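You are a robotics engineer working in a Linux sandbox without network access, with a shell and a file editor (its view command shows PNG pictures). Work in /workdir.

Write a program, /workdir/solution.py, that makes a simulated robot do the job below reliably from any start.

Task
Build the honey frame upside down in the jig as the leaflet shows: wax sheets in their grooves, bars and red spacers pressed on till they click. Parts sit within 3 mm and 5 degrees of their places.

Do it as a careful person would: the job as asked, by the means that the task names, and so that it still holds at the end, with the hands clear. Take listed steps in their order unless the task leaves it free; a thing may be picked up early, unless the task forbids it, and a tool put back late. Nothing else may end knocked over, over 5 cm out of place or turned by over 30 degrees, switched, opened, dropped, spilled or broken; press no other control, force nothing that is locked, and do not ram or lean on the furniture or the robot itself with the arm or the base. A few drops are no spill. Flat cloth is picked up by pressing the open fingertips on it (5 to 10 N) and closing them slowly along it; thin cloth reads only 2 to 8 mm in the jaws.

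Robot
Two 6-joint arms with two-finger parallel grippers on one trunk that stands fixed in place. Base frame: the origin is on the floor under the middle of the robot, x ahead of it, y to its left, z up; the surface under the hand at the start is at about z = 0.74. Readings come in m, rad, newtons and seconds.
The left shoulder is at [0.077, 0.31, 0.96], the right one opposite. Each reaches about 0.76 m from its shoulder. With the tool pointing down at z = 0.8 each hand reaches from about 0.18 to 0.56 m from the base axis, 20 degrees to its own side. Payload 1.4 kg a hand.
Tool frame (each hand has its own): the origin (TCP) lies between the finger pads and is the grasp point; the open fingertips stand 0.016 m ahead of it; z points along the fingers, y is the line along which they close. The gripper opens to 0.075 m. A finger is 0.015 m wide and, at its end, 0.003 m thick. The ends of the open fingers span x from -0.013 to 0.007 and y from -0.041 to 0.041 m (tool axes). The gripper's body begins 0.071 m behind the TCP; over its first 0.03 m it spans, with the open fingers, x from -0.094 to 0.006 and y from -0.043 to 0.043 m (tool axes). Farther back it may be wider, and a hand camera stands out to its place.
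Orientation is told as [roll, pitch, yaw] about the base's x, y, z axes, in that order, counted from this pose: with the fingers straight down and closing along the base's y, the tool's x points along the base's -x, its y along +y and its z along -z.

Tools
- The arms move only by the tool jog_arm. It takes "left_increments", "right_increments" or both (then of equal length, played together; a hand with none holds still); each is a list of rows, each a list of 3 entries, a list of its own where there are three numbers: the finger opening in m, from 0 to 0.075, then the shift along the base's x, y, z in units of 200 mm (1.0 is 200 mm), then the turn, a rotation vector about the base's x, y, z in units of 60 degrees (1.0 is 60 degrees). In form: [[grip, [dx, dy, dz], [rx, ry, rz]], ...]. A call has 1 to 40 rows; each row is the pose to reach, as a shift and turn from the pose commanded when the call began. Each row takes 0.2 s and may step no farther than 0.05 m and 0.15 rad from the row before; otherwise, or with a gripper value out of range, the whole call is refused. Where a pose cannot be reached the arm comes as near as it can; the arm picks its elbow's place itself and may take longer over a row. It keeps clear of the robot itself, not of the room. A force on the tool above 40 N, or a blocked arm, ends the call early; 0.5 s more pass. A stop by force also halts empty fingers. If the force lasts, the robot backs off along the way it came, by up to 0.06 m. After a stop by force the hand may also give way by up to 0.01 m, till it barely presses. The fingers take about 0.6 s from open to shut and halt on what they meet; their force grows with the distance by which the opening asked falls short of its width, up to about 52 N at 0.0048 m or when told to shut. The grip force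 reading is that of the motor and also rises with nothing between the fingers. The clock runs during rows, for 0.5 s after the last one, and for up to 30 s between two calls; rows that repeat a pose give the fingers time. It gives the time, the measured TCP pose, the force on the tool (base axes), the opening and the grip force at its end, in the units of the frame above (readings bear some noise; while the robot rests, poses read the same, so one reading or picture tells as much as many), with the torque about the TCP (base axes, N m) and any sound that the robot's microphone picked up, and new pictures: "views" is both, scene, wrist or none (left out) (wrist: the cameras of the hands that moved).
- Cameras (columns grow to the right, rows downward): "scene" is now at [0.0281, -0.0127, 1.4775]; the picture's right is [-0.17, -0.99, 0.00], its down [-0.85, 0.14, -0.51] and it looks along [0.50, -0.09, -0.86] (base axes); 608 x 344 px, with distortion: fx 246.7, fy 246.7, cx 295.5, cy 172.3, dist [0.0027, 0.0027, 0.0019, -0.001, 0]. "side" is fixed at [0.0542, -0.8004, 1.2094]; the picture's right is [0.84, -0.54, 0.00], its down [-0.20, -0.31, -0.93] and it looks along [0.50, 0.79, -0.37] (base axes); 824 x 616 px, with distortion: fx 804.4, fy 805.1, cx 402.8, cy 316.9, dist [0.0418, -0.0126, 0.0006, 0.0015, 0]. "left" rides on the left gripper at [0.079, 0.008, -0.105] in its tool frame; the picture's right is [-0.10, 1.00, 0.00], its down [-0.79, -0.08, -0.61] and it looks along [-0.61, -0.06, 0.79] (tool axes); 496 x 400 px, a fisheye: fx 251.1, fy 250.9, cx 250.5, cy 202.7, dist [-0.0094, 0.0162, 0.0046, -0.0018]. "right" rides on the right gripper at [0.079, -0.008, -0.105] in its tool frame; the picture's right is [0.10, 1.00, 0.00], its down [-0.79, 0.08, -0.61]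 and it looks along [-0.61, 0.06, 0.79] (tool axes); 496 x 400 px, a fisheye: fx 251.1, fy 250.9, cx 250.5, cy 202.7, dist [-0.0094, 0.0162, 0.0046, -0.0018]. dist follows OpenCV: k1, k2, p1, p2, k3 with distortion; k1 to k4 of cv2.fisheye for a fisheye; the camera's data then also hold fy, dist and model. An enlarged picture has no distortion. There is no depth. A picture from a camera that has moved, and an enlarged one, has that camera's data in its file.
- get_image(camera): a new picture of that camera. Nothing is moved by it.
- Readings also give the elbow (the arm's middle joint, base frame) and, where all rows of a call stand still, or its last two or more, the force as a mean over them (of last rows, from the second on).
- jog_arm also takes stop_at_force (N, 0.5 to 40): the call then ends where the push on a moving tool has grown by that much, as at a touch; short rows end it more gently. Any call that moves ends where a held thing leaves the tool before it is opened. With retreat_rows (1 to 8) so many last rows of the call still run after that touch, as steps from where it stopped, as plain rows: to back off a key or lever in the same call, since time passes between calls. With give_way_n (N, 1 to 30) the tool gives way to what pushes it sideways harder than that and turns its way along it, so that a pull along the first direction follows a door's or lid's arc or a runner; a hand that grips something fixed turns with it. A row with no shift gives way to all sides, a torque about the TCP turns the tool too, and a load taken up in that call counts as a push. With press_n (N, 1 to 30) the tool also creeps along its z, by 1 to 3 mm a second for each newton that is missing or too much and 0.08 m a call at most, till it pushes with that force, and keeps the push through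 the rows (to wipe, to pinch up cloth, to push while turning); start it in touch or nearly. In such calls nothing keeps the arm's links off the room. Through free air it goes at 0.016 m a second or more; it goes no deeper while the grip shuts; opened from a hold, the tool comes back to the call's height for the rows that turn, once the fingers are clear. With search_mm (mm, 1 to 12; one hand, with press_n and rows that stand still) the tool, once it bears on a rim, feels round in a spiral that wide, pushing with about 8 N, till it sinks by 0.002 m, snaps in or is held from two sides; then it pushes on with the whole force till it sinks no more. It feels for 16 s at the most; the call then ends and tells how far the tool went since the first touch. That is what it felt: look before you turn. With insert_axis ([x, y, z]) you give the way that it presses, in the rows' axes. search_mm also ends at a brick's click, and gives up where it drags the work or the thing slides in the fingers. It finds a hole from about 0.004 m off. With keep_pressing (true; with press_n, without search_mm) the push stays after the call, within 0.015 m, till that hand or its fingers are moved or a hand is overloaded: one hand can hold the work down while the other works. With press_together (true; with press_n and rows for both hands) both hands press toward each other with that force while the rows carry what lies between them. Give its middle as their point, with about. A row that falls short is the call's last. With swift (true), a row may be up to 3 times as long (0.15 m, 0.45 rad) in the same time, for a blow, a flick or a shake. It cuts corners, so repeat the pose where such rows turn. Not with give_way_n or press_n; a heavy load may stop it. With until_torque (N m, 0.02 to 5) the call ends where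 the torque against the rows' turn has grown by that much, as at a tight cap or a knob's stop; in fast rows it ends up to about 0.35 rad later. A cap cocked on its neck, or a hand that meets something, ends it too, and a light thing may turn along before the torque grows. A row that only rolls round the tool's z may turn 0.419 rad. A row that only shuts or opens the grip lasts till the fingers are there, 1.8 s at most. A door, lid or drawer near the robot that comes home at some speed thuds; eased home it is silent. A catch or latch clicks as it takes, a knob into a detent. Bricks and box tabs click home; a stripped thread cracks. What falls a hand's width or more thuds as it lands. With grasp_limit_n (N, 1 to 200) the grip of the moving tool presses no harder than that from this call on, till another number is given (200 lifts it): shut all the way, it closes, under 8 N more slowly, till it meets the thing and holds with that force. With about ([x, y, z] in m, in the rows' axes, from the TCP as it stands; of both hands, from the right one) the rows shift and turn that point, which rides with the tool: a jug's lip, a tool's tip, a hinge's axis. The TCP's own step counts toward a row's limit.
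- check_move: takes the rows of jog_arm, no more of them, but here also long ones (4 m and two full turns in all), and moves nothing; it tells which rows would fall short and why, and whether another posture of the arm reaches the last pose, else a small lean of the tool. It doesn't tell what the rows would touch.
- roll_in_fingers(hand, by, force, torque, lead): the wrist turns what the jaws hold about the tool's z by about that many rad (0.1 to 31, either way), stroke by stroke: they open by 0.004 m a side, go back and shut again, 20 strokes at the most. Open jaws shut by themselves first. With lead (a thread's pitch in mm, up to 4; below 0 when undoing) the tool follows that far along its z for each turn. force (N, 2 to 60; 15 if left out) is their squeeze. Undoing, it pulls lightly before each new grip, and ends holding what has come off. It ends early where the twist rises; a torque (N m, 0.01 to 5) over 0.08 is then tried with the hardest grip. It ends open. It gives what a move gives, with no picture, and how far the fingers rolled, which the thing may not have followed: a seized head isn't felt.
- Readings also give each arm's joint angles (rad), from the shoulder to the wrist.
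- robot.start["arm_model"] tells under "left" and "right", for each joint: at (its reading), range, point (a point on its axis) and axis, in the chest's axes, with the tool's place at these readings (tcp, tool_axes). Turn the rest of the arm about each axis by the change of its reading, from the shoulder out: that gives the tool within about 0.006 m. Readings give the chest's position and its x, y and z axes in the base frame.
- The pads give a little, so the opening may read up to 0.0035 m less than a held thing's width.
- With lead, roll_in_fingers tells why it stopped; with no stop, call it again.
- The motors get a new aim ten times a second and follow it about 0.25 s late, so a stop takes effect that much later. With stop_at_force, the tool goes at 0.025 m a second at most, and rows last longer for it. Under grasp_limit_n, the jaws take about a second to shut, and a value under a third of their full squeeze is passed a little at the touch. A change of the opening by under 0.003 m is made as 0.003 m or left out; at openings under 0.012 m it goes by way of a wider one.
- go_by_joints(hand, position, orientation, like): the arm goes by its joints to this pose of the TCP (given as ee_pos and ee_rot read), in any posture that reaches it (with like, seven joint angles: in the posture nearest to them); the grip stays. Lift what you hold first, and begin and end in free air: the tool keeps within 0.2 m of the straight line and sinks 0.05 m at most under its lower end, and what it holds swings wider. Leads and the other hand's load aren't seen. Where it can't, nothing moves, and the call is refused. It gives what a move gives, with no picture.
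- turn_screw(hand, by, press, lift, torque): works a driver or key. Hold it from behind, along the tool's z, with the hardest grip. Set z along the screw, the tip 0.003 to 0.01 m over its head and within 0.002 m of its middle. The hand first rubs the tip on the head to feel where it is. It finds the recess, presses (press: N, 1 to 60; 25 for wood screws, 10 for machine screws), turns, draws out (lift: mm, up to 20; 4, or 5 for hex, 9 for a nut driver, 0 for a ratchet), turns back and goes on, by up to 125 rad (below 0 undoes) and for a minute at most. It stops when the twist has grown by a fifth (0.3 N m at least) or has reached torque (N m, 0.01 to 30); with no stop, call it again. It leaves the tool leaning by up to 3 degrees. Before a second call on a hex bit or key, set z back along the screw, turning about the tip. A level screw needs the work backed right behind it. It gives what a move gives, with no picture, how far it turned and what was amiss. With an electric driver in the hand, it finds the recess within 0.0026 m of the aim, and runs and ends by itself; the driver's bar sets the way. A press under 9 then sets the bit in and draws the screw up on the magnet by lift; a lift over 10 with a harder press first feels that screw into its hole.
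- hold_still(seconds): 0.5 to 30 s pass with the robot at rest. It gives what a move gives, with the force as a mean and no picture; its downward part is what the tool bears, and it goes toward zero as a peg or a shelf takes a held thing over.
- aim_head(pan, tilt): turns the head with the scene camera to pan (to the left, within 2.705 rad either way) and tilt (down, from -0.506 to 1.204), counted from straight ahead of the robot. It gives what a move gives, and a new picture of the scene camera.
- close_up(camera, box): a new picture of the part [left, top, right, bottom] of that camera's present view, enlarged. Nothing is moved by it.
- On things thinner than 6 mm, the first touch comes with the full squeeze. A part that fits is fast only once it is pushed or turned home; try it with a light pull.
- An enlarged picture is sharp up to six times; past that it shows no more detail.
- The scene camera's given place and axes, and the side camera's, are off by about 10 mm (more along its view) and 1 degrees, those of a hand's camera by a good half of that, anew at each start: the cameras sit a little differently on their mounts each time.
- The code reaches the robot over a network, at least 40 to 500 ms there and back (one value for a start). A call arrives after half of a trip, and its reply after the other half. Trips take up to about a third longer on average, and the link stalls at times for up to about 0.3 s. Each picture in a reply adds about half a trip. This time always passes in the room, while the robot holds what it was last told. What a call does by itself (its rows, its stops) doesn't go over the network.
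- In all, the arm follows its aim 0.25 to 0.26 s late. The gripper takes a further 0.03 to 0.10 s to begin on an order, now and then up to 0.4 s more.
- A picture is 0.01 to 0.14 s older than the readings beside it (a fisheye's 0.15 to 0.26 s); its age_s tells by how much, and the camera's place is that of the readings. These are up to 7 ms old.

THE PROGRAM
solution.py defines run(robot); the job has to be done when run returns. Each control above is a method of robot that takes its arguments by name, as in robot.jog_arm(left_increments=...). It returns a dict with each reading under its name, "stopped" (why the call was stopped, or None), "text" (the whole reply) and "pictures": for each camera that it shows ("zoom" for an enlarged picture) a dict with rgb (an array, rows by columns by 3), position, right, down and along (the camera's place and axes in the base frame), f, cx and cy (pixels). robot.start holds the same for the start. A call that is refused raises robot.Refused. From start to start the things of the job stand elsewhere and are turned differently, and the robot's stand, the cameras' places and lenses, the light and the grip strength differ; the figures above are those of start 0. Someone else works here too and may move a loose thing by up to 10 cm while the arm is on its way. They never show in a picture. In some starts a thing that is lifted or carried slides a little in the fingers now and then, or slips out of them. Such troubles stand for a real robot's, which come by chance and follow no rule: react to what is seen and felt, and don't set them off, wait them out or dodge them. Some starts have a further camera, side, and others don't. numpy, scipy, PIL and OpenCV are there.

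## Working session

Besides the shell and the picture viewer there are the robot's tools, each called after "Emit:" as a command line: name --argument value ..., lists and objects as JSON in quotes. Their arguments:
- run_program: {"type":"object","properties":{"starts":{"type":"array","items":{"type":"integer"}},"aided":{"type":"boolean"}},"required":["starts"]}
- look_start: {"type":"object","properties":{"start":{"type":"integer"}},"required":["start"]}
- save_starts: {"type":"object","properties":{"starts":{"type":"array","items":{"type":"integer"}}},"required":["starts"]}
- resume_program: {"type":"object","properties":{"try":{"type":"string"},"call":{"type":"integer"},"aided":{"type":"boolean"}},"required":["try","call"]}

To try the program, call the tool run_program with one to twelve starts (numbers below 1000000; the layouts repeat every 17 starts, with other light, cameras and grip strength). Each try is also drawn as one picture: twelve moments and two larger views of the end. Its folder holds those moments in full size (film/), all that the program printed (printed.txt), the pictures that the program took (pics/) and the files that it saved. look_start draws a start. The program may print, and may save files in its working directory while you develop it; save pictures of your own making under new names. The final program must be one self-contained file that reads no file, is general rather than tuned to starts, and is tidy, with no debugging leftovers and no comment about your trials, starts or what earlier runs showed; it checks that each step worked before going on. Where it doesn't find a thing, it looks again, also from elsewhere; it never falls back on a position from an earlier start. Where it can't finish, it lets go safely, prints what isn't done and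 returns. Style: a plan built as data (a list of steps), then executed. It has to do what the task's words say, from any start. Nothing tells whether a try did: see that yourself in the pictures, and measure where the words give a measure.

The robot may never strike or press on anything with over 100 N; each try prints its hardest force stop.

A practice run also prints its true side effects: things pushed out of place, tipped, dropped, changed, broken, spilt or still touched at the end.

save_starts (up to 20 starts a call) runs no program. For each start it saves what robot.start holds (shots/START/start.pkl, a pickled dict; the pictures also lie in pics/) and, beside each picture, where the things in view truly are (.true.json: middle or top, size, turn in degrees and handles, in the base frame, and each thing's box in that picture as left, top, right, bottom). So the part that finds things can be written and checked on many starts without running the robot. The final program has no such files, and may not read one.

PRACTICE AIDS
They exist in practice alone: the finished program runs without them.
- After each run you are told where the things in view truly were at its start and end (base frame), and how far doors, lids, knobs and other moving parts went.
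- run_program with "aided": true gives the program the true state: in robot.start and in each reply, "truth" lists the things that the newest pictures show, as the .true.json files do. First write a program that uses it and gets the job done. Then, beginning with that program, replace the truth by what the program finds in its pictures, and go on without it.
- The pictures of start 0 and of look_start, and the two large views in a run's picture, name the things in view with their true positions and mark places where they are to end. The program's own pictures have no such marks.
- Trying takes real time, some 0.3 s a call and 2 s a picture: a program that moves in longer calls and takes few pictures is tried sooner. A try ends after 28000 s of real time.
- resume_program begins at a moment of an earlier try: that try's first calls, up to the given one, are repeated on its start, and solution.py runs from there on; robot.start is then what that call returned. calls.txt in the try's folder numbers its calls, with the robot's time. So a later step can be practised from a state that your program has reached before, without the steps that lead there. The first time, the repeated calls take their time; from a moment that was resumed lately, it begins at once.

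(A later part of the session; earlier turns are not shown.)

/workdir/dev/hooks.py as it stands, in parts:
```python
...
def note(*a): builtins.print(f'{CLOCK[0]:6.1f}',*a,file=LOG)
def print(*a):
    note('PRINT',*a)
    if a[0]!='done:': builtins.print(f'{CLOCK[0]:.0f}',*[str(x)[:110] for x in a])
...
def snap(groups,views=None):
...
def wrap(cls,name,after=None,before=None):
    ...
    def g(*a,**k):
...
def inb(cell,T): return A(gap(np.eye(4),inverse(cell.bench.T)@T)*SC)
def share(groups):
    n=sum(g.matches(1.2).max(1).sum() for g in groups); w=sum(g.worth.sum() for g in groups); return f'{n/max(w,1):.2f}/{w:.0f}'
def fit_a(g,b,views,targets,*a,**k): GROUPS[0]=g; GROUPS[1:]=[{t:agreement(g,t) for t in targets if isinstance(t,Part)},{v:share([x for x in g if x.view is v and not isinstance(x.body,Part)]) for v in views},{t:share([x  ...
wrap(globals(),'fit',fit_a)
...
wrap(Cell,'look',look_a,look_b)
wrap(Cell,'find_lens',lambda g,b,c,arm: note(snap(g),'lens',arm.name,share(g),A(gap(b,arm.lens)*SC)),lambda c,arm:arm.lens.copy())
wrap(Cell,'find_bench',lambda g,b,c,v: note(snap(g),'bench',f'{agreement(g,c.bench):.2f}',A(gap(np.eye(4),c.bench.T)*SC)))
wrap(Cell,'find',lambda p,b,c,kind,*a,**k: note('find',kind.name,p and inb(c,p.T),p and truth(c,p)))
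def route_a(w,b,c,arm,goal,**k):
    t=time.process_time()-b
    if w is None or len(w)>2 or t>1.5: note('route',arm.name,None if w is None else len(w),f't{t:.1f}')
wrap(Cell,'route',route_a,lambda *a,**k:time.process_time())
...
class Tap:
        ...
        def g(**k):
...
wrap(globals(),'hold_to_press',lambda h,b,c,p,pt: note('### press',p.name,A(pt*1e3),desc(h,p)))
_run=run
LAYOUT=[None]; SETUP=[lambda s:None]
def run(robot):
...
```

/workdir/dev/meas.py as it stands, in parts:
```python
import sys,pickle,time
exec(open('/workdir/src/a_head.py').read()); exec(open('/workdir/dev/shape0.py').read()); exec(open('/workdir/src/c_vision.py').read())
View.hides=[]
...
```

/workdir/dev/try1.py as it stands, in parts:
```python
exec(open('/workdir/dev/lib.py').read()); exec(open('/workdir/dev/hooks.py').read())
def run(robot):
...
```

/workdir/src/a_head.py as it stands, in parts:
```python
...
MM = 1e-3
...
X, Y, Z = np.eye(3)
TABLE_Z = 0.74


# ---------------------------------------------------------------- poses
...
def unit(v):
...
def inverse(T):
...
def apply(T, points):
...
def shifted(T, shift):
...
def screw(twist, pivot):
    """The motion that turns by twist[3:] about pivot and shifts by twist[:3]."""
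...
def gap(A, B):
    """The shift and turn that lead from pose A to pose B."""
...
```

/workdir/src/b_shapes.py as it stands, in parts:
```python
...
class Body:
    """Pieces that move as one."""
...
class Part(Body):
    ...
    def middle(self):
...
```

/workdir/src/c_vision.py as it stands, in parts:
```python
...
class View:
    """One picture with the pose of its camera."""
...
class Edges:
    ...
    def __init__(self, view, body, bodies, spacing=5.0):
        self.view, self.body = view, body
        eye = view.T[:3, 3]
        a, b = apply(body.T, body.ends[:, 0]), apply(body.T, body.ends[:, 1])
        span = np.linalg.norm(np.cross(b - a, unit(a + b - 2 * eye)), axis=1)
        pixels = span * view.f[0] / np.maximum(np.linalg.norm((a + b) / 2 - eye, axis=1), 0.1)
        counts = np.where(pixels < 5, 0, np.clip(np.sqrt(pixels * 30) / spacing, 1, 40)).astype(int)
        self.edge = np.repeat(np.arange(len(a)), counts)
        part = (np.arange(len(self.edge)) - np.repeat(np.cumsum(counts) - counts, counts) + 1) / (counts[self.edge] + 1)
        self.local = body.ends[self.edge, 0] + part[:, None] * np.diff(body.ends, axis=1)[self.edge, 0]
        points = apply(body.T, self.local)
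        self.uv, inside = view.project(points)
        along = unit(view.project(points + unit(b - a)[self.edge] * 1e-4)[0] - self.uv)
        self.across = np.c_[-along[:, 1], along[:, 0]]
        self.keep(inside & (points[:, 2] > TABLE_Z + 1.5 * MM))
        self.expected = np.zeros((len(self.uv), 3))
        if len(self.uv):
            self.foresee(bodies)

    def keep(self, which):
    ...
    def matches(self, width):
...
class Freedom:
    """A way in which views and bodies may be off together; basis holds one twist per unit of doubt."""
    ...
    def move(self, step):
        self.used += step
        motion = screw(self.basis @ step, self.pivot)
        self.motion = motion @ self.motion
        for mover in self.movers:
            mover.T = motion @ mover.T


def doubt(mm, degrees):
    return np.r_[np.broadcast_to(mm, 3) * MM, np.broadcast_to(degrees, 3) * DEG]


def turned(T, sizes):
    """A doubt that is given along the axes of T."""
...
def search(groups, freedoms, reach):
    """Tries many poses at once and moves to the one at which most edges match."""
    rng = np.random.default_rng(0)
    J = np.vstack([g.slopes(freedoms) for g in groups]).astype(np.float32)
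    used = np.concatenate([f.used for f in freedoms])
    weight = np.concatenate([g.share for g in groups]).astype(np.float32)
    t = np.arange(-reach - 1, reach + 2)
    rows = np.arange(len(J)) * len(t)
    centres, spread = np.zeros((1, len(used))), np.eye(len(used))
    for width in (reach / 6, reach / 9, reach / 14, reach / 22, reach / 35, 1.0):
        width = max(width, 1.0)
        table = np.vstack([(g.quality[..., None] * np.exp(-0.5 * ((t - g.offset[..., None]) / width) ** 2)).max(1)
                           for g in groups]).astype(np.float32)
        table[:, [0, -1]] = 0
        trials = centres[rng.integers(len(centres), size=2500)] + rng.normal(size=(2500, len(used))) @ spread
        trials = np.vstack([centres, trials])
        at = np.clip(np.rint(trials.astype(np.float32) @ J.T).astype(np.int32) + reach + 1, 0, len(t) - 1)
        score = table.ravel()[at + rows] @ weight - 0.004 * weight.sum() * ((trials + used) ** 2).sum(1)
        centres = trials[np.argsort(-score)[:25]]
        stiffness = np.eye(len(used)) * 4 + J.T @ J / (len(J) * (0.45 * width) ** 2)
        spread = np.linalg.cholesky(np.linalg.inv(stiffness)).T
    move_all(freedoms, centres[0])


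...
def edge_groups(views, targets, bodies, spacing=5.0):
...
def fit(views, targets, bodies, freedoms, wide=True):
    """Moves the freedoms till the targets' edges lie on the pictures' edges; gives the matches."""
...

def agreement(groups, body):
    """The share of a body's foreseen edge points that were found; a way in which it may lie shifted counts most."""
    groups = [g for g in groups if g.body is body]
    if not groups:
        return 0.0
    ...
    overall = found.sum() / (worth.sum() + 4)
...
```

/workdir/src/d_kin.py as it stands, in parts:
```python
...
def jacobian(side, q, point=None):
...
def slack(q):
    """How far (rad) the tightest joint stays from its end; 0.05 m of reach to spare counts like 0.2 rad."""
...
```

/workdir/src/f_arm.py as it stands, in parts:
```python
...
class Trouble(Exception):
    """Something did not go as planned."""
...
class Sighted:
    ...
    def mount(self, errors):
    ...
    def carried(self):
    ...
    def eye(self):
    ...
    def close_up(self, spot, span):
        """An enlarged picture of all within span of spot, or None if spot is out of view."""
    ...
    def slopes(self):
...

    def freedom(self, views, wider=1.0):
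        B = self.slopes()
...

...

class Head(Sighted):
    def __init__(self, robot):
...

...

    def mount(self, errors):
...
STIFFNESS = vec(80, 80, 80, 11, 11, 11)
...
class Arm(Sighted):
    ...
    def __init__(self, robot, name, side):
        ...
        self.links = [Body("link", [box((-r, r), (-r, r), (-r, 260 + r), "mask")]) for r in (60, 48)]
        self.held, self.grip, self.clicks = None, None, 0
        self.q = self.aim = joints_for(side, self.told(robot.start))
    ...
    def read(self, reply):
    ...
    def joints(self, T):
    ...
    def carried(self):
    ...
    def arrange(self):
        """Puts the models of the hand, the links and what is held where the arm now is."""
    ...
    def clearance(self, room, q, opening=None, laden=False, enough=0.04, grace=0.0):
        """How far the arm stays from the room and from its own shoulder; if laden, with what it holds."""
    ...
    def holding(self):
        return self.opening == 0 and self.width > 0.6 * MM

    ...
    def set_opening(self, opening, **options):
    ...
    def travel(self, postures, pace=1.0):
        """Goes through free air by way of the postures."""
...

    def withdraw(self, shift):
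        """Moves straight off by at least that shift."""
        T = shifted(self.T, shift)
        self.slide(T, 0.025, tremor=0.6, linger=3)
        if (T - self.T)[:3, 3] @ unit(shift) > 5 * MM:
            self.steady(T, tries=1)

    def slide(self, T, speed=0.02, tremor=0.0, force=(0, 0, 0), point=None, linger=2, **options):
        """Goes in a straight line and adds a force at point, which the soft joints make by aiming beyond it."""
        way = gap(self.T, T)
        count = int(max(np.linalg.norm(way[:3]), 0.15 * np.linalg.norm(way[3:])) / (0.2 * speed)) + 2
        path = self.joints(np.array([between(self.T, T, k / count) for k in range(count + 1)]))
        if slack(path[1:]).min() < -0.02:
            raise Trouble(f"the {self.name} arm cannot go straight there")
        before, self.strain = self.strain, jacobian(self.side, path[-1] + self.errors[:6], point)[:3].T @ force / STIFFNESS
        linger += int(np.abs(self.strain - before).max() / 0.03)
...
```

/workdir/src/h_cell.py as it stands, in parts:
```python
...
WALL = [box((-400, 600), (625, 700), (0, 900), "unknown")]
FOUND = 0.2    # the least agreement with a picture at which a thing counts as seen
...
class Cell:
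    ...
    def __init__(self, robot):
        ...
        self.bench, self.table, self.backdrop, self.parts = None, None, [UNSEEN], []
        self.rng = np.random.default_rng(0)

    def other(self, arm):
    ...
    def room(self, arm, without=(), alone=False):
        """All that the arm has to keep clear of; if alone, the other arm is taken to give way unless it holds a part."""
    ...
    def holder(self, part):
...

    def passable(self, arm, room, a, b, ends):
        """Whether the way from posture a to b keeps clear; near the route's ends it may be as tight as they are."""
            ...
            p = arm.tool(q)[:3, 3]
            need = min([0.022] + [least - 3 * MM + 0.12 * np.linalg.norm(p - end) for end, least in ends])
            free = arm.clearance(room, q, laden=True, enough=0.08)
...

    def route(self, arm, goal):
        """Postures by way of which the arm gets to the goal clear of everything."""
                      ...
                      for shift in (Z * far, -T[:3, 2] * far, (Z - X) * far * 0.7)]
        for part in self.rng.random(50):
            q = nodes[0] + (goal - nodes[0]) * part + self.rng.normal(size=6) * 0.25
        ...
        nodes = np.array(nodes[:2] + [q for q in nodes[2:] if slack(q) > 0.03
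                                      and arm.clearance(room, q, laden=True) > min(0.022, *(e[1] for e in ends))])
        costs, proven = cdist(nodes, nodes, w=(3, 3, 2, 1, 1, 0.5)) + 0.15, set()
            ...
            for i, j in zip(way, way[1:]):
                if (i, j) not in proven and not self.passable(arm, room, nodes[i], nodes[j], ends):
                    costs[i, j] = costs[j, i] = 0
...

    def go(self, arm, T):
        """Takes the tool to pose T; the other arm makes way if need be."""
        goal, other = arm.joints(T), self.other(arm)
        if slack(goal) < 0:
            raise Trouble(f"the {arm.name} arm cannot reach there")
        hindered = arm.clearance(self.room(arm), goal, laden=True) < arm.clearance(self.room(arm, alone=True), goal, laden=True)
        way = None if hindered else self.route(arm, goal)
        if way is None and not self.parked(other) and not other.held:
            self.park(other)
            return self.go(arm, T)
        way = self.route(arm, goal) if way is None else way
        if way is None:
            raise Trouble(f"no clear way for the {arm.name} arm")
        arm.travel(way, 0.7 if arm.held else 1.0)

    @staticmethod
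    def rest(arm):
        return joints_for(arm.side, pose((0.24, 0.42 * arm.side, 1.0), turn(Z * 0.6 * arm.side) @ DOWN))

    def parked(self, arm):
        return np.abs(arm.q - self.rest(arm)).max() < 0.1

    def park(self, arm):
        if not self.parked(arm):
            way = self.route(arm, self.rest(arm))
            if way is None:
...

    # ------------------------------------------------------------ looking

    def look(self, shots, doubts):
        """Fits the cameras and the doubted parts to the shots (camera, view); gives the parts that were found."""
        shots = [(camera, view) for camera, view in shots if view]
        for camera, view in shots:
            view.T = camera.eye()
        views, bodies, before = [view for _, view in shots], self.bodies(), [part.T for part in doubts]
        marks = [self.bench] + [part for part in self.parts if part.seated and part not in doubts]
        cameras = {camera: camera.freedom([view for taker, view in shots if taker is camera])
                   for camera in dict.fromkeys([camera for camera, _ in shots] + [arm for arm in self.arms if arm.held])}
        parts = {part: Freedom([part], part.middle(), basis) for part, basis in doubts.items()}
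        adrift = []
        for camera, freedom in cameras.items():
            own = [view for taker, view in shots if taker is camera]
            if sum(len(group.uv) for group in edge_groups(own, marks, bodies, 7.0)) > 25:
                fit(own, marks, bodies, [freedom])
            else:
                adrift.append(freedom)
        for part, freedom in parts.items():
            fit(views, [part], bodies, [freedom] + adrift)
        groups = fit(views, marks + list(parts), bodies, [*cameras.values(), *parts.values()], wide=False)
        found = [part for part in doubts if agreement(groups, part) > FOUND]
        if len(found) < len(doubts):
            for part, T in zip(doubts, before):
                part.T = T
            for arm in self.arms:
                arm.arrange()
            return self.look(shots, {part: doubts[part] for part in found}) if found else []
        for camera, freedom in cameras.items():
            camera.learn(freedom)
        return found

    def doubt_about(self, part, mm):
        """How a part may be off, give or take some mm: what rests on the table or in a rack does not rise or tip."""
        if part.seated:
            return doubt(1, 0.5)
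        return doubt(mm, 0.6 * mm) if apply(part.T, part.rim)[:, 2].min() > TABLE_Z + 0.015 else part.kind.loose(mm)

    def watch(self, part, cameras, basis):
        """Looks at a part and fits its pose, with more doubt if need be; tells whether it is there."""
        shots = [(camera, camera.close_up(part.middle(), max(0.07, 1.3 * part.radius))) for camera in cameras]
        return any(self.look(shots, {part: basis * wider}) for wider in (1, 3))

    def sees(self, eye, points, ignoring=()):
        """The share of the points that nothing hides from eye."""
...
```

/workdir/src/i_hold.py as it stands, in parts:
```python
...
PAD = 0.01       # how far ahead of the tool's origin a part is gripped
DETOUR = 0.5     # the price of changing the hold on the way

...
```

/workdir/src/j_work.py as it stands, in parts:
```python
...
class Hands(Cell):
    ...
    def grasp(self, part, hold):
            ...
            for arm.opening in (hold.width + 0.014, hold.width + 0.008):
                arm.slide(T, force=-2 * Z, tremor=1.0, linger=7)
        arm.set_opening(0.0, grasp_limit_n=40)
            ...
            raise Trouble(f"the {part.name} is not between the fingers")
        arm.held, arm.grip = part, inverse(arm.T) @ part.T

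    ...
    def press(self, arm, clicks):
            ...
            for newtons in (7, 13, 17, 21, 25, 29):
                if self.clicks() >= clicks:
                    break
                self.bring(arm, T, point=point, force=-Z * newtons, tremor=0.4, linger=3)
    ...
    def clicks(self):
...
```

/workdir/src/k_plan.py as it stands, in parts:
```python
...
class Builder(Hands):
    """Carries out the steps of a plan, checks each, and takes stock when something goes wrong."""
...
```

```bash
cd /workdir && L(){ awk '/#####/{n++} n>='$2 runs/024_start$1/log.txt | cut -c1-200; }; echo "=10"; L 10 2 | head -16; echo "=14"; L 14 2 | grep -vE "  part|travel" | head -36
```

```text
=10
 125.6 ##### side bar SEAT [-0. -173.8 20.  0.  0.  0. ] r1.13@[0,0,115] w9 t75 k0 t24.9
 160.0   travel l 1 [0.59 -0.04 0.22 -0.18 -0. 0.01] [-4. 7. 9. -7. 9. 6.] w20.0 F[-0.5 -0.6 -2. ]
 166.3   travel r 2 [1.07 1.2 -0.71 -1.6 -0.99 -0.44] [-4. -10. -25. 31. 3. 3.] w30.7 F[-2.7 -5. 0. ]
 166.3 v013 r:0.00/32 d0.0 s:0.87/16 d0.0 | side bar NOT 0.13 0.23/14 [75. 285. 6. 0. 0. 0.] mv0.0 t0.1
 166.3 v014 r:0.17/30 d0.0 s:0.84/13 d0.0 | side bar NOT 0.01 0.03/23 [75. 285. 6. 0. 0. 0.] mv0.0 t0.1
 166.3 PRINT setback: the side bar is not seen where it should be
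 177.1   travel r 2 [-0.59 -0.04 0.22 -0.18 -0. -0.01] [11. 11. -15. -2. -14. -13.] w30.7 F[2.1 -0.1 1.2]
 177.1 v015 s:0.82/74 d2.6 | side bar 0.53 0.62/75 [74.8 284.8 6. -0. -0.1 -0.2] mv0.2 t0.1
 177.1 v016 s:0.84/69 d1.0 | side bar 0.59 0.64/75 [75.1 335. 6. 0. -0.1 -0. ] mv0.1 t0.1
 177.1 v017 s:0.84/66 d0.7 | side bar 0.58 0.66/74 [75.2 385.2 6. 0. -0.1 -0.2] mv0.3 t0.1
 177.1 v018 s:0.81/86 d1.1 | wax sheet 0.56 0.63/49 [-14.6 -355.5 5.9 0.1 -0.3 0.3] mv0.7 t0.1
 177.1 v019 s:0.86/88 d0.5 | wax sheet 0.52 0.64/47 [45.3 -356.4 6. -0.1 0.5 -0.1] mv1.4 t0.1
 177.1 v020 s:0.83/195 d0.8 | bottom bar 0.89 0.98/43 [90. -11.9 1.2 0.3 -1.5 4. ] mv0.5 t0.1
 177.1 v021 s:0.67/124 d1.8 | spacer 0.80 0.90/32 [115.9 193.8 0. 0. 0. -8.1] mv0.9 t0.1
 177.1 v022 s:0.75/82 d0.2 | spacer 0.83 0.92/35 [172.6 238.8 0. 0. 0. -66.2] mv0.9 t0.0
 177.1 ##### side bar SEAT [-0. -173.8 20.  0.  0.  0. ] r1.17@[0,0,115] w9 t75 k0 t25.1
=14
 116.4 ##### side bar SEAT [-0. -173.8 20.  0.  0.  0. ] r0.85@[0,0,115] w9 t75 k0 t26.2
 158.5 v013 r:0.95/31 d5.4 s:0.91/34 d1.2 | side bar 0.68 0.91/12 [75.5 285.4 6.1 -0. 0. 0.2] mv0.7 t0.1
 163.0   steady r [0.4 -1.1 -6.7 -0.6 0.3 -0.1] miss2.3 w30.5 F[2.3 4.7 -0.3] 4s
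 165.4   slide r [-1. 2.4 2.9 0.2 -0.1 -0.3] miss2.8 w30.5 F[-5.1 -8. 0.8]
 169.4   steady r [0.6 0.6 1.8 -0.2 -0. -0.1] miss1.0 w30.5 F[0.1 0.7 -0.2] 4s
 171.4   jaws r 0 w8.4 F[1.6 2.9 -0.3] 42.5
 171.4 == grasp done  TRUE [75. 286. 76.] yaw -89.0 tilt 0 est [75.5 285.4 76.1]
 174.7   slide r [0.6 -1.6 -2.8 -0.3 0.2 0. ] miss2.4 w8.4 F[1. 1.4 -1.5]
 174.7 v014 r:0.25/12 d1.4 s:0.92/17 d0.1 | side bar 0.50 0.59/24 [75.9 284. 46.5 -0.4 -0.8 0.1] mv3.4 t0.1
 174.7 == lift done  TRUE [75. 284. 113.] yaw -89.0 tilt 1 est [74.9 284.5 116.5]
 196.3 v015 l:0.93/78 d2.6 r:0.57/71 d2.6 s:0.58/61 d1.0 | side bar 0.51 0.61/44 [-3. -172.4 51.1 -3.6 2.1 1. ] mv3.2 t0.3
 204.5   steady r [0. 0.1 2.6 0.2 -0.3 -0.3] miss1.1 w8.4 F[-0.9 0.6 -0.1] 8s
 204.5 v016 l:0.91/82 d1.0 r:0.67/61 d1.1 s:0.65/56 d1.0 | side bar 0.36 0.53/51 [0.7 -176.5 44.4 -3.8 0.  0.1] mv0.6 t0.3
 215.4 == put done  TRUE [0. -173. 91.] yaw -91.0 tilt 1 est [0.4 -173. 91.2]
 221.1    >> stopped in row 10 (right hand): the arm was blocked; the commanded pose is now the measured one
 223.3 == press done clicks 0 TRUE [-1. -173. 91.] yaw -91.0 tilt 0 est [0.9 -171.9 90.8]
 224.8   jaws r 22 w22.4 F[-0.7 -0.9 0.8] 0.1
 227.4   slide r [-4.6 0.5 -7.6 0.2 2. -0.2] miss5.2 w22.4 F[2. -0.6 -2.9]
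 227.4 == let_go done  TRUE [-1. -173. 91.] yaw -90.0 tilt 0 est [0.9 -171.9 90.8]
 227.4 ### press side bar [0. 0. 0.] r0.02@[0,0,126] w9 t5 k0
 227.4 route right 3 t0.6
 239.0 v017 r:0.67/160 d3.7 s:0.75/123 d2.2 | side bar 0.46 0.62/124 [-0.9 -173.5 22.8 -0.1 0.1 -0.5] mv2.9 t0.3
 246.9   steady r [1.3 -0.1 0.1 -0.2 0. -0.1] miss1.3 w31.4 F[3.9 0.2 1. ] 8s
 249.3   slide r [-0.8 0.3 -0.7 -0.3 0.2 -0. ] miss0.9 w31.4 F[0.2 0.2 1.4]
 256.6   steady r [-0.7 0.7 -0.9 -0.1 0.4 0.2] miss1.0 w31.4 F[-2.7 -0.6 0. ] 7s
 258.6   jaws r 0 w8.4 F[2.3 0.1 0.4] 42.5
 258.6 == grasp done  TRUE [-1. -172. 91.] yaw -90.0 tilt 0 est [-0.8 -173.4 92.8]
 264.0    >> heard: snap
 266.7 == press done clicks 1 TRUE [0. -173. 91.] yaw -90.0 tilt 0 est [-0.8 -174.3 92.6]
 268.1   jaws r 22 w22.4 F[2.8 0.5 -0.4] 0.0
 271.1   slide r [-0.4 0.1 -1.5 -0.2 0.5 -0. ] miss0.6 w22.4 F[-7.7 -0.1 -2.6]
 271.1 == let_go done  TRUE [-1. -173. 90.] yaw -90.0 tilt 0 est [-0.8 -174.3 92.6]
 271.1 v018 l:0.93/98 d1.7 r:0.68/168 d1.6 s:0.78/123 d0.7 | side bar 0.64 0.74/159 [-0.2 -173.4 20.4 0.  0.2 -0.2] mv2.5 t0.3
 271.1 PRINT done: press on the right side bar
 284.6 END cpu 36
```

```bash
cd /workdir && python3 tools/show.py 024_start7 1 0.75 9 && cp /tmp/o.png /tmp/o1.png && python3 tools/show.py 024_start10 1 0.6 13 && python3 -c "
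import cv2,numpy as np
a,b=cv2.imread('/tmp/o1.png'),cv2.imread('/tmp/o.png'); w=max(a.shape[1],b.shape[1])
cv2.imwrite('/tmp/o.png',np.vstack([np.pad(i,((0,0),(0,w-i.shape[1]),(0,0))) for i in (a,b)]))"; grep -n "" runs/024_start6/calls.txt | sed -n 28,42p | cut -c1-120; tail -12 runs/024_start0/log.txt | head -0;  awk '/#####/{n++} n>=2' runs/024_start0/log.txt | grep -E "#####|lag|heard" | cut -c1-150
```

```text
28:28 47.6 s jog_arm
29:29 47.6 s close_up
30:30 54.6 s jog_arm
31:31 62.2 s jog_arm
32:32 65.5 s jog_arm
33:33 65.6 s close_up
34:34 65.7 s close_up
35:35 69.8 s jog_arm
36:36 71.7 s jog_arm
37:37 75.7 s jog_arm
38:38 79.7 s jog_arm
39:39 83.8 s jog_arm
40:40 85.2 s jog_arm
41:41 87.4 s jog_arm
42:42 96.7 s jog_arm
 145.6 ##### side bar SEAT [0. -173.8 20.  0.  0.  0. ] l0.58@[0,0,100] w9 t80 k0 t2.2
 225.9     part [1.6 -174.6 18.9 0. -0.2 -0.2] [-0. -0. -7.] w8.5 F[0.3 -1.9 6.4] lag 0.059 0.17
 228.2     part [-1.6 -174.6 15.9 0.2 0.1 -0.3] [-0. -0. -13.] w8.5 F[-0.8 1.4 12.3] lag 0.104 0.31
 231.2    >> heard: snap
```

View /tmp/o.png

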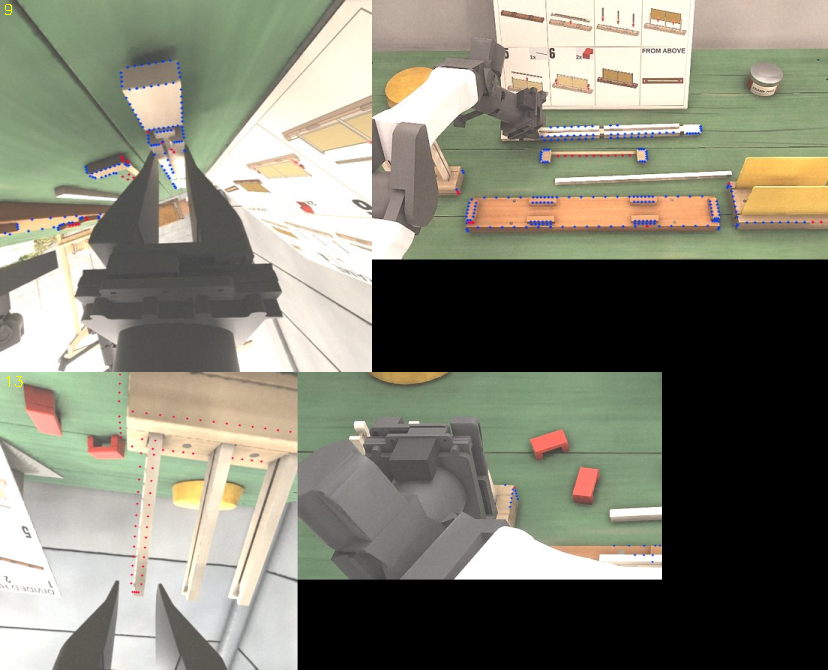

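```bash
cd /workdir && python3 - <<'E'
def sub(f,a,b,n=1):
    s=open(f).read(); assert s.count(a)>=1,(f,a); open(f,'w').write(s.replace(a,b) if n==0 else s.replace(a,b,n))
def cut(f,a,b,new):
    s=open(f).read(); i=s.index(a); j=s.index(b,i) if b else len(s); open(f,'w').write(s[:i]+new+s[j:])
f='src/c_vision.py'
sub(f,"        self.keep(inside & (points[:, 2] > TABLE_Z + 1.5 * MM))","        self.keep(inside & (points[:, 2] > TABLE_Z + 1.5 * MM) & (np.linalg.norm(points - eye, axis=1) > 0.045))")
sub(f,'''    rng = np.random.default_rng(0)
    J = np.vstack''','''    J = np.vstack''')
sub(f,"centres[rng.integers(len(centres), size=2500)] + rng.normal(","centres[DICE.integers(len(centres), size=2500)] + DICE.normal(")
sub('src/a_head.py',"TABLE_Z = 0.74\n","TABLE_Z = 0.74\nDICE = np.random.default_rng(0)\n")
cut(f,"def agreement(",None,'''def best_fit(views, targets, bodies, choices, rating, good):
    """Fits with one set of freedoms after another till it rates as good; gives the best rating and its freedoms."""
    best = -1, None, None
    for k, freedoms in enumerate(choices):
        before = [(f, f.used.copy(), f.motion, [mover.T for mover in f.movers]) for f in freedoms]
        score = rating(fit(views, targets, bodies, freedoms))
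        if score > best[0] + 0.03 * k:
            best = score, freedoms, [(f, f.used.copy(), f.motion, [mover.T for mover in f.movers]) for f in freedoms]
        restore(before)
        if best[0] > good:
            break
    restore(best[2])
    return best[:2]


def restore(states):
    for f, f.used, f.motion, poses in states:
        for mover, mover.T in zip(f.movers, poses):
            pass


def matched(groups):
    """The share of the foreseen edge points that were found."""
    return sum(g.matches(1.2).max(1).sum() for g in groups) / (sum(g.worth.sum() for g in groups) + 4)


def agreement(groups, body):
    """How well a body was found; the way in which it might most easily lie shifted counts most."""
    groups = [g for g in groups if g.body is body]
    if not groups:
        return 0.0
    found, worth = np.concatenate([g.matches(1.2).max(1) for g in groups]), np.concatenate([g.worth for g in groups])
    shifts = [Freedom([body], body.T[:3, 3], turned(body.T, doubt(1, 0)))]
    facing = unit(np.vstack([g.slopes(shifts) for g in groups])) ** 2
    overall = matched(groups)
    return min(overall, ((found @ facing + 3 * overall) / (worth @ facing + 3)).min())
''')
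cut(f,"def best_fit(","def matched(",'''def best_fit(views, targets, bodies, choices, rating, good):
    """Fits with one set of freedoms after another till it rates as good; gives the best rating and its freedoms."""
    best = -1, None, None
    for k, freedoms in enumerate(choices):
        before = [f.state() for f in freedoms]
        score = rating(fit(views, targets, bodies, freedoms))
        if score > best[0] + 0.02 * k:
            best = score, freedoms, [f.state() for f in freedoms]
        for f, state in zip(freedoms, before):
            f.restore(state)
        if best[0] > good:
            break
    for f, state in zip(*best[1:]):
        f.restore(state)
    return best[:2]


''')
sub(f,'''        self.used += step
        motion = screw(self.basis @ step, self.pivot)
        self.motion = motion @ self.motion
        for mover in self.movers:
            mover.T = motion @ mover.T
''','''        motion = screw(self.basis @ step, self.pivot)
        self.restore((self.used + step, motion @ self.motion, [motion @ mover.T for mover in self.movers]))

    def state(self):
        return self.used, self.motion, [mover.T for mover in self.movers]

    def restore(self, state):
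        self.used, self.motion, poses = state
        for mover, T in zip(self.movers, poses):
            mover.T = T
''')
f='src/f_arm.py'
cut(f,"    def freedom(self, views","class Head(",'''    def freedom(self, views, mm=0.3):
        """How the camera may be off, if it has strayed by some mm since it was last fitted."""
        B, cover = self.slopes(), self.cover.copy()
        cover[-6:, -6:] += np.diag(doubt(mm, 0.14 * mm) ** 2)
        freedom = Freedom(views + self.carried(), self.mount(self.errors)[:3, 3], np.linalg.cholesky(B @ cover @ B.T))
        freedom.cover = cover
        return freedom

    def learn(self, freedom):
        """Takes over the pose that a fit has found."""
        B, before = self.slopes(), freedom.basis @ freedom.basis.T
        gain = freedom.cover @ B.T @ np.linalg.inv(before)
        found = freedom.motion @ self.mount(self.errors)
        for _ in range(3):
            self.errors = self.errors + gain @ gap(self.mount(self.errors), found)
        self.cover = freedom.cover - 0.97 * gain @ (before - freedom.spread) @ gain.T


''')
sub(f,"self.held, self.grip, self.clicks = None, None, 0","self.held, self.grip, self.clasp, self.clicks = None, None, 0.0, 0")
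sub(f,"        return self.opening == 0 and self.width > 0.6 * MM","        return self.opening == 0 and self.width > max(0.5 * MM, self.clasp - 6 * MM)")
cut(f,"    def withdraw(","    def slide(",'''    def withdraw(self, shift):
        """Moves straight off by at least that shift; where the arm falls short, it aims farther."""
        goal = aim = shifted(self.T, shift)
        for _ in range(3):
            self.slide(aim, 0.025, tremor=0.6, linger=3)
            aim = shifted(aim, (goal - self.T)[:3, 3])
            if (goal - self.T)[:3, 3] @ unit(shift) < 5 * MM or slack(self.joints(aim)) < 0:
                break

    def give(self, force, point):
        """How far beyond a point the tool has to aim to push there with that force."""
        J = jacobian(self.side, self.q + self.errors[:6], point)[:3]
        return np.linalg.norm(J @ (J.T @ force / STIFFNESS))

''')
f='src/h_cell.py'
cut(f,"    def go(self, arm, T):","    @staticmethod",'''    def go(self, arm, T):
        """Takes the tool to pose T."""
        if slack(arm.joints(T)) < 0:
            raise Trouble(f"the {arm.name} arm cannot reach there")
        self.assume(arm, arm.joints(T))

    def assume(self, arm, goal):
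        """Takes the arm to a posture; the other arm makes way if need be."""
        other, rooms = self.other(arm), [self.room(arm, alone=alone) for alone in (False, True)]
        hindered = np.subtract(*(arm.clearance(room, goal, laden=True) for room in rooms)) < 0
        way = None if hindered else self.route(arm, goal)
        if way is None and not self.parked(other) and not other.held:
            retreat = self.route(other, self.rest(other))
            if retreat is not None:
                other.travel(retreat)
        for margin in (0.022, 0.022, 0.012):
            way = self.route(arm, goal, margin) if way is None else way
        if way is None:
            raise Trouble(f"no clear way for the {arm.name} arm")
        arm.travel(way, 0.7 if arm.held else 1.0)

''')
cut(f,"            way = self.route(arm, self.rest(arm))","    # ------------------------------------------------------------ looking","            self.assume(arm, self.rest(arm))\n\n")
sub(f,"def passable(self, arm, room, a, b, ends):","def passable(self, arm, room, a, b, ends, margin):")
sub(f,"need = min([0.022] +","need = min([margin] +")
sub(f,"def route(self, arm, goal):","def route(self, arm, goal, margin=0.022):")
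sub(f,"> min(0.022, *(e[1]","> min(margin, *(e[1]")
sub(f,"nodes[i], nodes[j], ends):","nodes[i], nodes[j], ends, margin):")
sub(f,"        self.rng = np.random.default_rng(0)\n","")
sub(f,"self.rng.","DICE.",0)
cut(f,"    def look(self","    def doubt_about(",'''    def look(self, shots, doubts):
        """Fits the cameras and the doubted parts to the shots (camera, view); gives the parts that were found."""
        shots = [(camera, view) for camera, view in shots if view]
        for camera, view in shots:
            view.T = camera.eye()
        views, bodies, before = [view for _, view in shots], self.bodies(), [part.T for part in doubts]
        known = [self.bench] + [part for part in self.parts if part not in doubts and not self.holder(part)]
        cameras, adrift, parts = {}, [], {}
        for camera in dict.fromkeys([camera for camera, _ in shots] + [arm for arm in self.arms if arm.held]):
            own = [view for taker, view in shots if taker is camera]
            if sum(len(group.uv) for group in edge_groups(own, known, bodies, 7.0)) > 25:
                choices = ([camera.freedom(own, mm)] for mm in (0.3, 3, 7))
                score, (cameras[camera],) = best_fit(own, known, bodies, choices, matched, 0.55)
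                if score > 0.35:
                    continue
                cameras[camera].move(-cameras[camera].used)
            cameras[camera] = camera.freedom(own, 1.0)
            adrift += [cameras[camera]] * bool(own)
        for part, basis in doubts.items():
            choices = ([Freedom([part], part.middle(), basis * wider)] + adrift for wider in (1, 1.7, 3))
            parts[part] = best_fit(views, [part], bodies, choices, lambda groups: agreement(groups, part), 0.55)[1][0]
        marks = [body for body in known if body is self.bench or body.seated]
        groups = fit(views, marks + list(parts), bodies, [*cameras.values(), *parts.values()], wide=False)
        found = [part for part in doubts if agreement(groups, part) > FOUND]
        if len(found) < len(doubts):
            for part, T in zip(doubts, before):
                part.T = T
            for arm in self.arms:
                arm.arrange()
            return self.look(shots, {part: doubts[part] for part in found}) if found else []
        for camera, freedom in cameras.items():
            camera.learn(freedom)
        return found

''')
cut(f,"    def watch(self","    def sees(",'''    def watch(self, part, cameras, basis):
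        """Looks at a part and fits its pose; tells whether it is there."""
        shots = [(camera, camera.close_up(part.middle(), max(0.085, 1.3 * part.radius))) for camera in cameras]
        return bool(self.look(shots, {part: basis}))

''')
sub(f,"                cameras[camera].move(-cameras[camera].used)\n","                cameras[camera].undo()\n")
sub('src/c_vision.py',"    def state(self):","""    def undo(self):
        self.restore((0 * self.used, np.eye(4), [inverse(self.motion) @ mover.T for mover in self.movers]))

    def state(self):""")
f='src/j_work.py'
sub(f,"force=-2 * Z, tremor=1.0, linger=7","force=-4.5 * Z, tremor=1.0, linger=7")
sub(f,"        arm.held, arm.grip = part, inverse(arm.T) @ part.T","        arm.held, arm.grip, arm.clasp = part, inverse(arm.T) @ part.T, arm.width")
sub(f,"                if self.clicks() >= clicks:\n","                if self.clicks() >= clicks or arm.give(Z * newtons, apply(T, point)) > 0.12:\n")
sub('src/i_hold.py','DETOUR = 0.5 ','DETOUR = 1.1 ')
sub('src/k_plan.py','''        for arm in self.arms:
            if arm.held and not arm.holding():''','''        for arm in self.arms:
            arm.set_opening(arm.opening)
            if arm.held and not arm.holding():''')
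# recording
f='dev/hooks.py'
cut(f,"def fit_a(","wrap(Cell,'find_lens'",'''def fit_a(g,b,views,targets,*a,**k): FITS[0]+=1; GROUPS[0]=g; GROUPS[1:]=[{t:agreement(g,t) for t in targets if isinstance(t,Part)},{v:share([x for x in g if x.view is v and not (isinstance(x.body,Part) and not x.body.seated)]) for v in views},{t:share([x for x in g if x.body is t]) for t in targets}] if k.get('wide') is False else [{},{},{}]
FITS=[0]; wrap(globals(),'fit',fit_a)
def vdump(v): return {k_:(cv2.imencode('.png',v_)[1] if k_=='rgb' else v_) for k_,v_ in v.__dict__.items() if k_!='smooth'}
def dump(c):
    cams={}
    for cam in [c.head]+c.arms:
        d={k:v for k,v in cam.__dict__.items() if k not in('robot','whole','fingers','palm','links','held')}
        d['whole']={k:v for k,v in cam.whole.__dict__.items() if k not in('smooth','rgb')}; h=getattr(cam,'held',None); d['held']=c.parts.index(h) if h in c.parts else None; cams[cam.name]=d
    return dict(cams=cams,parts=[(p.kind.name,p.T,p.seated) for p in c.parts],bench=c.bench.T,backdrop=[b.T for b in c.backdrop if b.name=='backdrop'],truth=TRUTH[0],clock=CLOCK[0])
def look_b(c,shots,doubts,**k):
    FITS[0]=0
    return ([cam.eye() for cam,v in shots],{p:p.T.copy() for p in doubts},time.process_time(),SAVE[0] and pickle.dumps(dict(dump(c),shots=[(cam.name,vdump(v)) for cam,v in shots if v],doubts=[(c.parts.index(p),b) for p,b in doubts.items() if p in c.parts])))
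def look_a(found,b,c,shots,doubts,**k):
    t=time.process_time()-b[2]; groups=GROUPS[0]
    n=snap(groups,[v for cam,v in shots if v])
    s=' '.join(f"{cam.name[0]}:{GROUPS[2].get(v)} d{np.linalg.norm(gap(e,cam.eye())[:3])*1e3:.1f}" for (cam,v),e in zip(shots,b[0]) if v)
    note(n,s,*[f"| {p.name} {'' if p in found else 'NOT '}{GROUPS[1].get(p,0):.2f} {GROUPS[3].get(p)} {inb(c,p.T)} mv{np.linalg.norm(gap(T,p.T)[:3])*1e3:.1f}" for p,T in b[1].items()],f'f{FITS[0]} t{t:.1f}')
    if SAVE[0]: open(f'{n}.pkl','wb').write(b[3])
wrap(Cell,'look',look_a,look_b)
''')
sub(f,"def route_a(w,b,c,arm,goal,**k):","def route_a(w,b,c,arm,goal,*a,**k):")
sub(f,"if w is None or len(w)>2 or t>1.5:","if w is None or t>2.5:")
sub(f,"def print(*a):\n","CELL_=[None]\ndef print(*a):\n    if a[0]=='setback:' and CELL_[0].bench: pickle.dump(dump(CELL_[0]),open(f'setback{CLOCK[0]:.0f}.pkl','wb'))\n")
sub(f,"_run=run\n","wrap(Cell,'__init__',lambda r,b,c,robot: CELL_.__setitem__(0,c))\n_run=run\n")
E
cat > dev/rec.py <<'E'
exec(open('/workdir/dev/lib.py').read())
KN={k.name:k for k in (TOP,SIDE,WAX,BOTTOM,RED)}
class _Fake: start=pickle.load(open('/workdir/shots/0/start.pkl','rb'))
class _Bare:
    def bare(s,p): return True
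def vload(vd):
    v=View.__new__(View); v.__dict__.update(vd)
    if 'rgb' in vd: v.rgb=cv2.imdecode(v.rgb,1); v.smooth=cv2.GaussianBlur(v.rgb.astype(np.float32),(0,0),0.8)
    return v
def load(f):
    """cell, shots, doubts, raw"""
    d=pickle.load(open(f,'rb')); c=Builder(_Fake); c.bench=Body('bench',BENCH,d['bench'],False); c.table=_Bare()
    c.backdrop=[Body("backdrop",[box((0,100),(0,30),(-50,290),"unknown")],T) for T in d['backdrop']]+[Body('wall',WALL,c.bench.T)]
    for n,T,seated in d['parts']: p=Part(KN[n],T); p.seated=seated; c.parts.append(p)
    cams={x.name:x for x in [c.head]+c.arms}
    for n,cd in d['cams'].items():
        cams[n].__dict__.update(cd); cams[n].whole=vload(cd['whole']); cams[n].held=None if cd['held'] is None else c.parts[cd['held']]
    for a in c.arms: a.arrange()
    return c,[(cams[n],vload(vd)) for n,vd in d.get('shots',())],{c.parts[i]:b for i,b in d.get('doubts',())},d
E
cat > solution.py <<'E'
exec(open('/workdir/dev/lib.py').read()); exec(open('/workdir/dev/hooks.py').read())
SETBACKS=4
E
python3 -c "
exec(open('/workdir/solution.py').read())"
```

```text
(no output)
```

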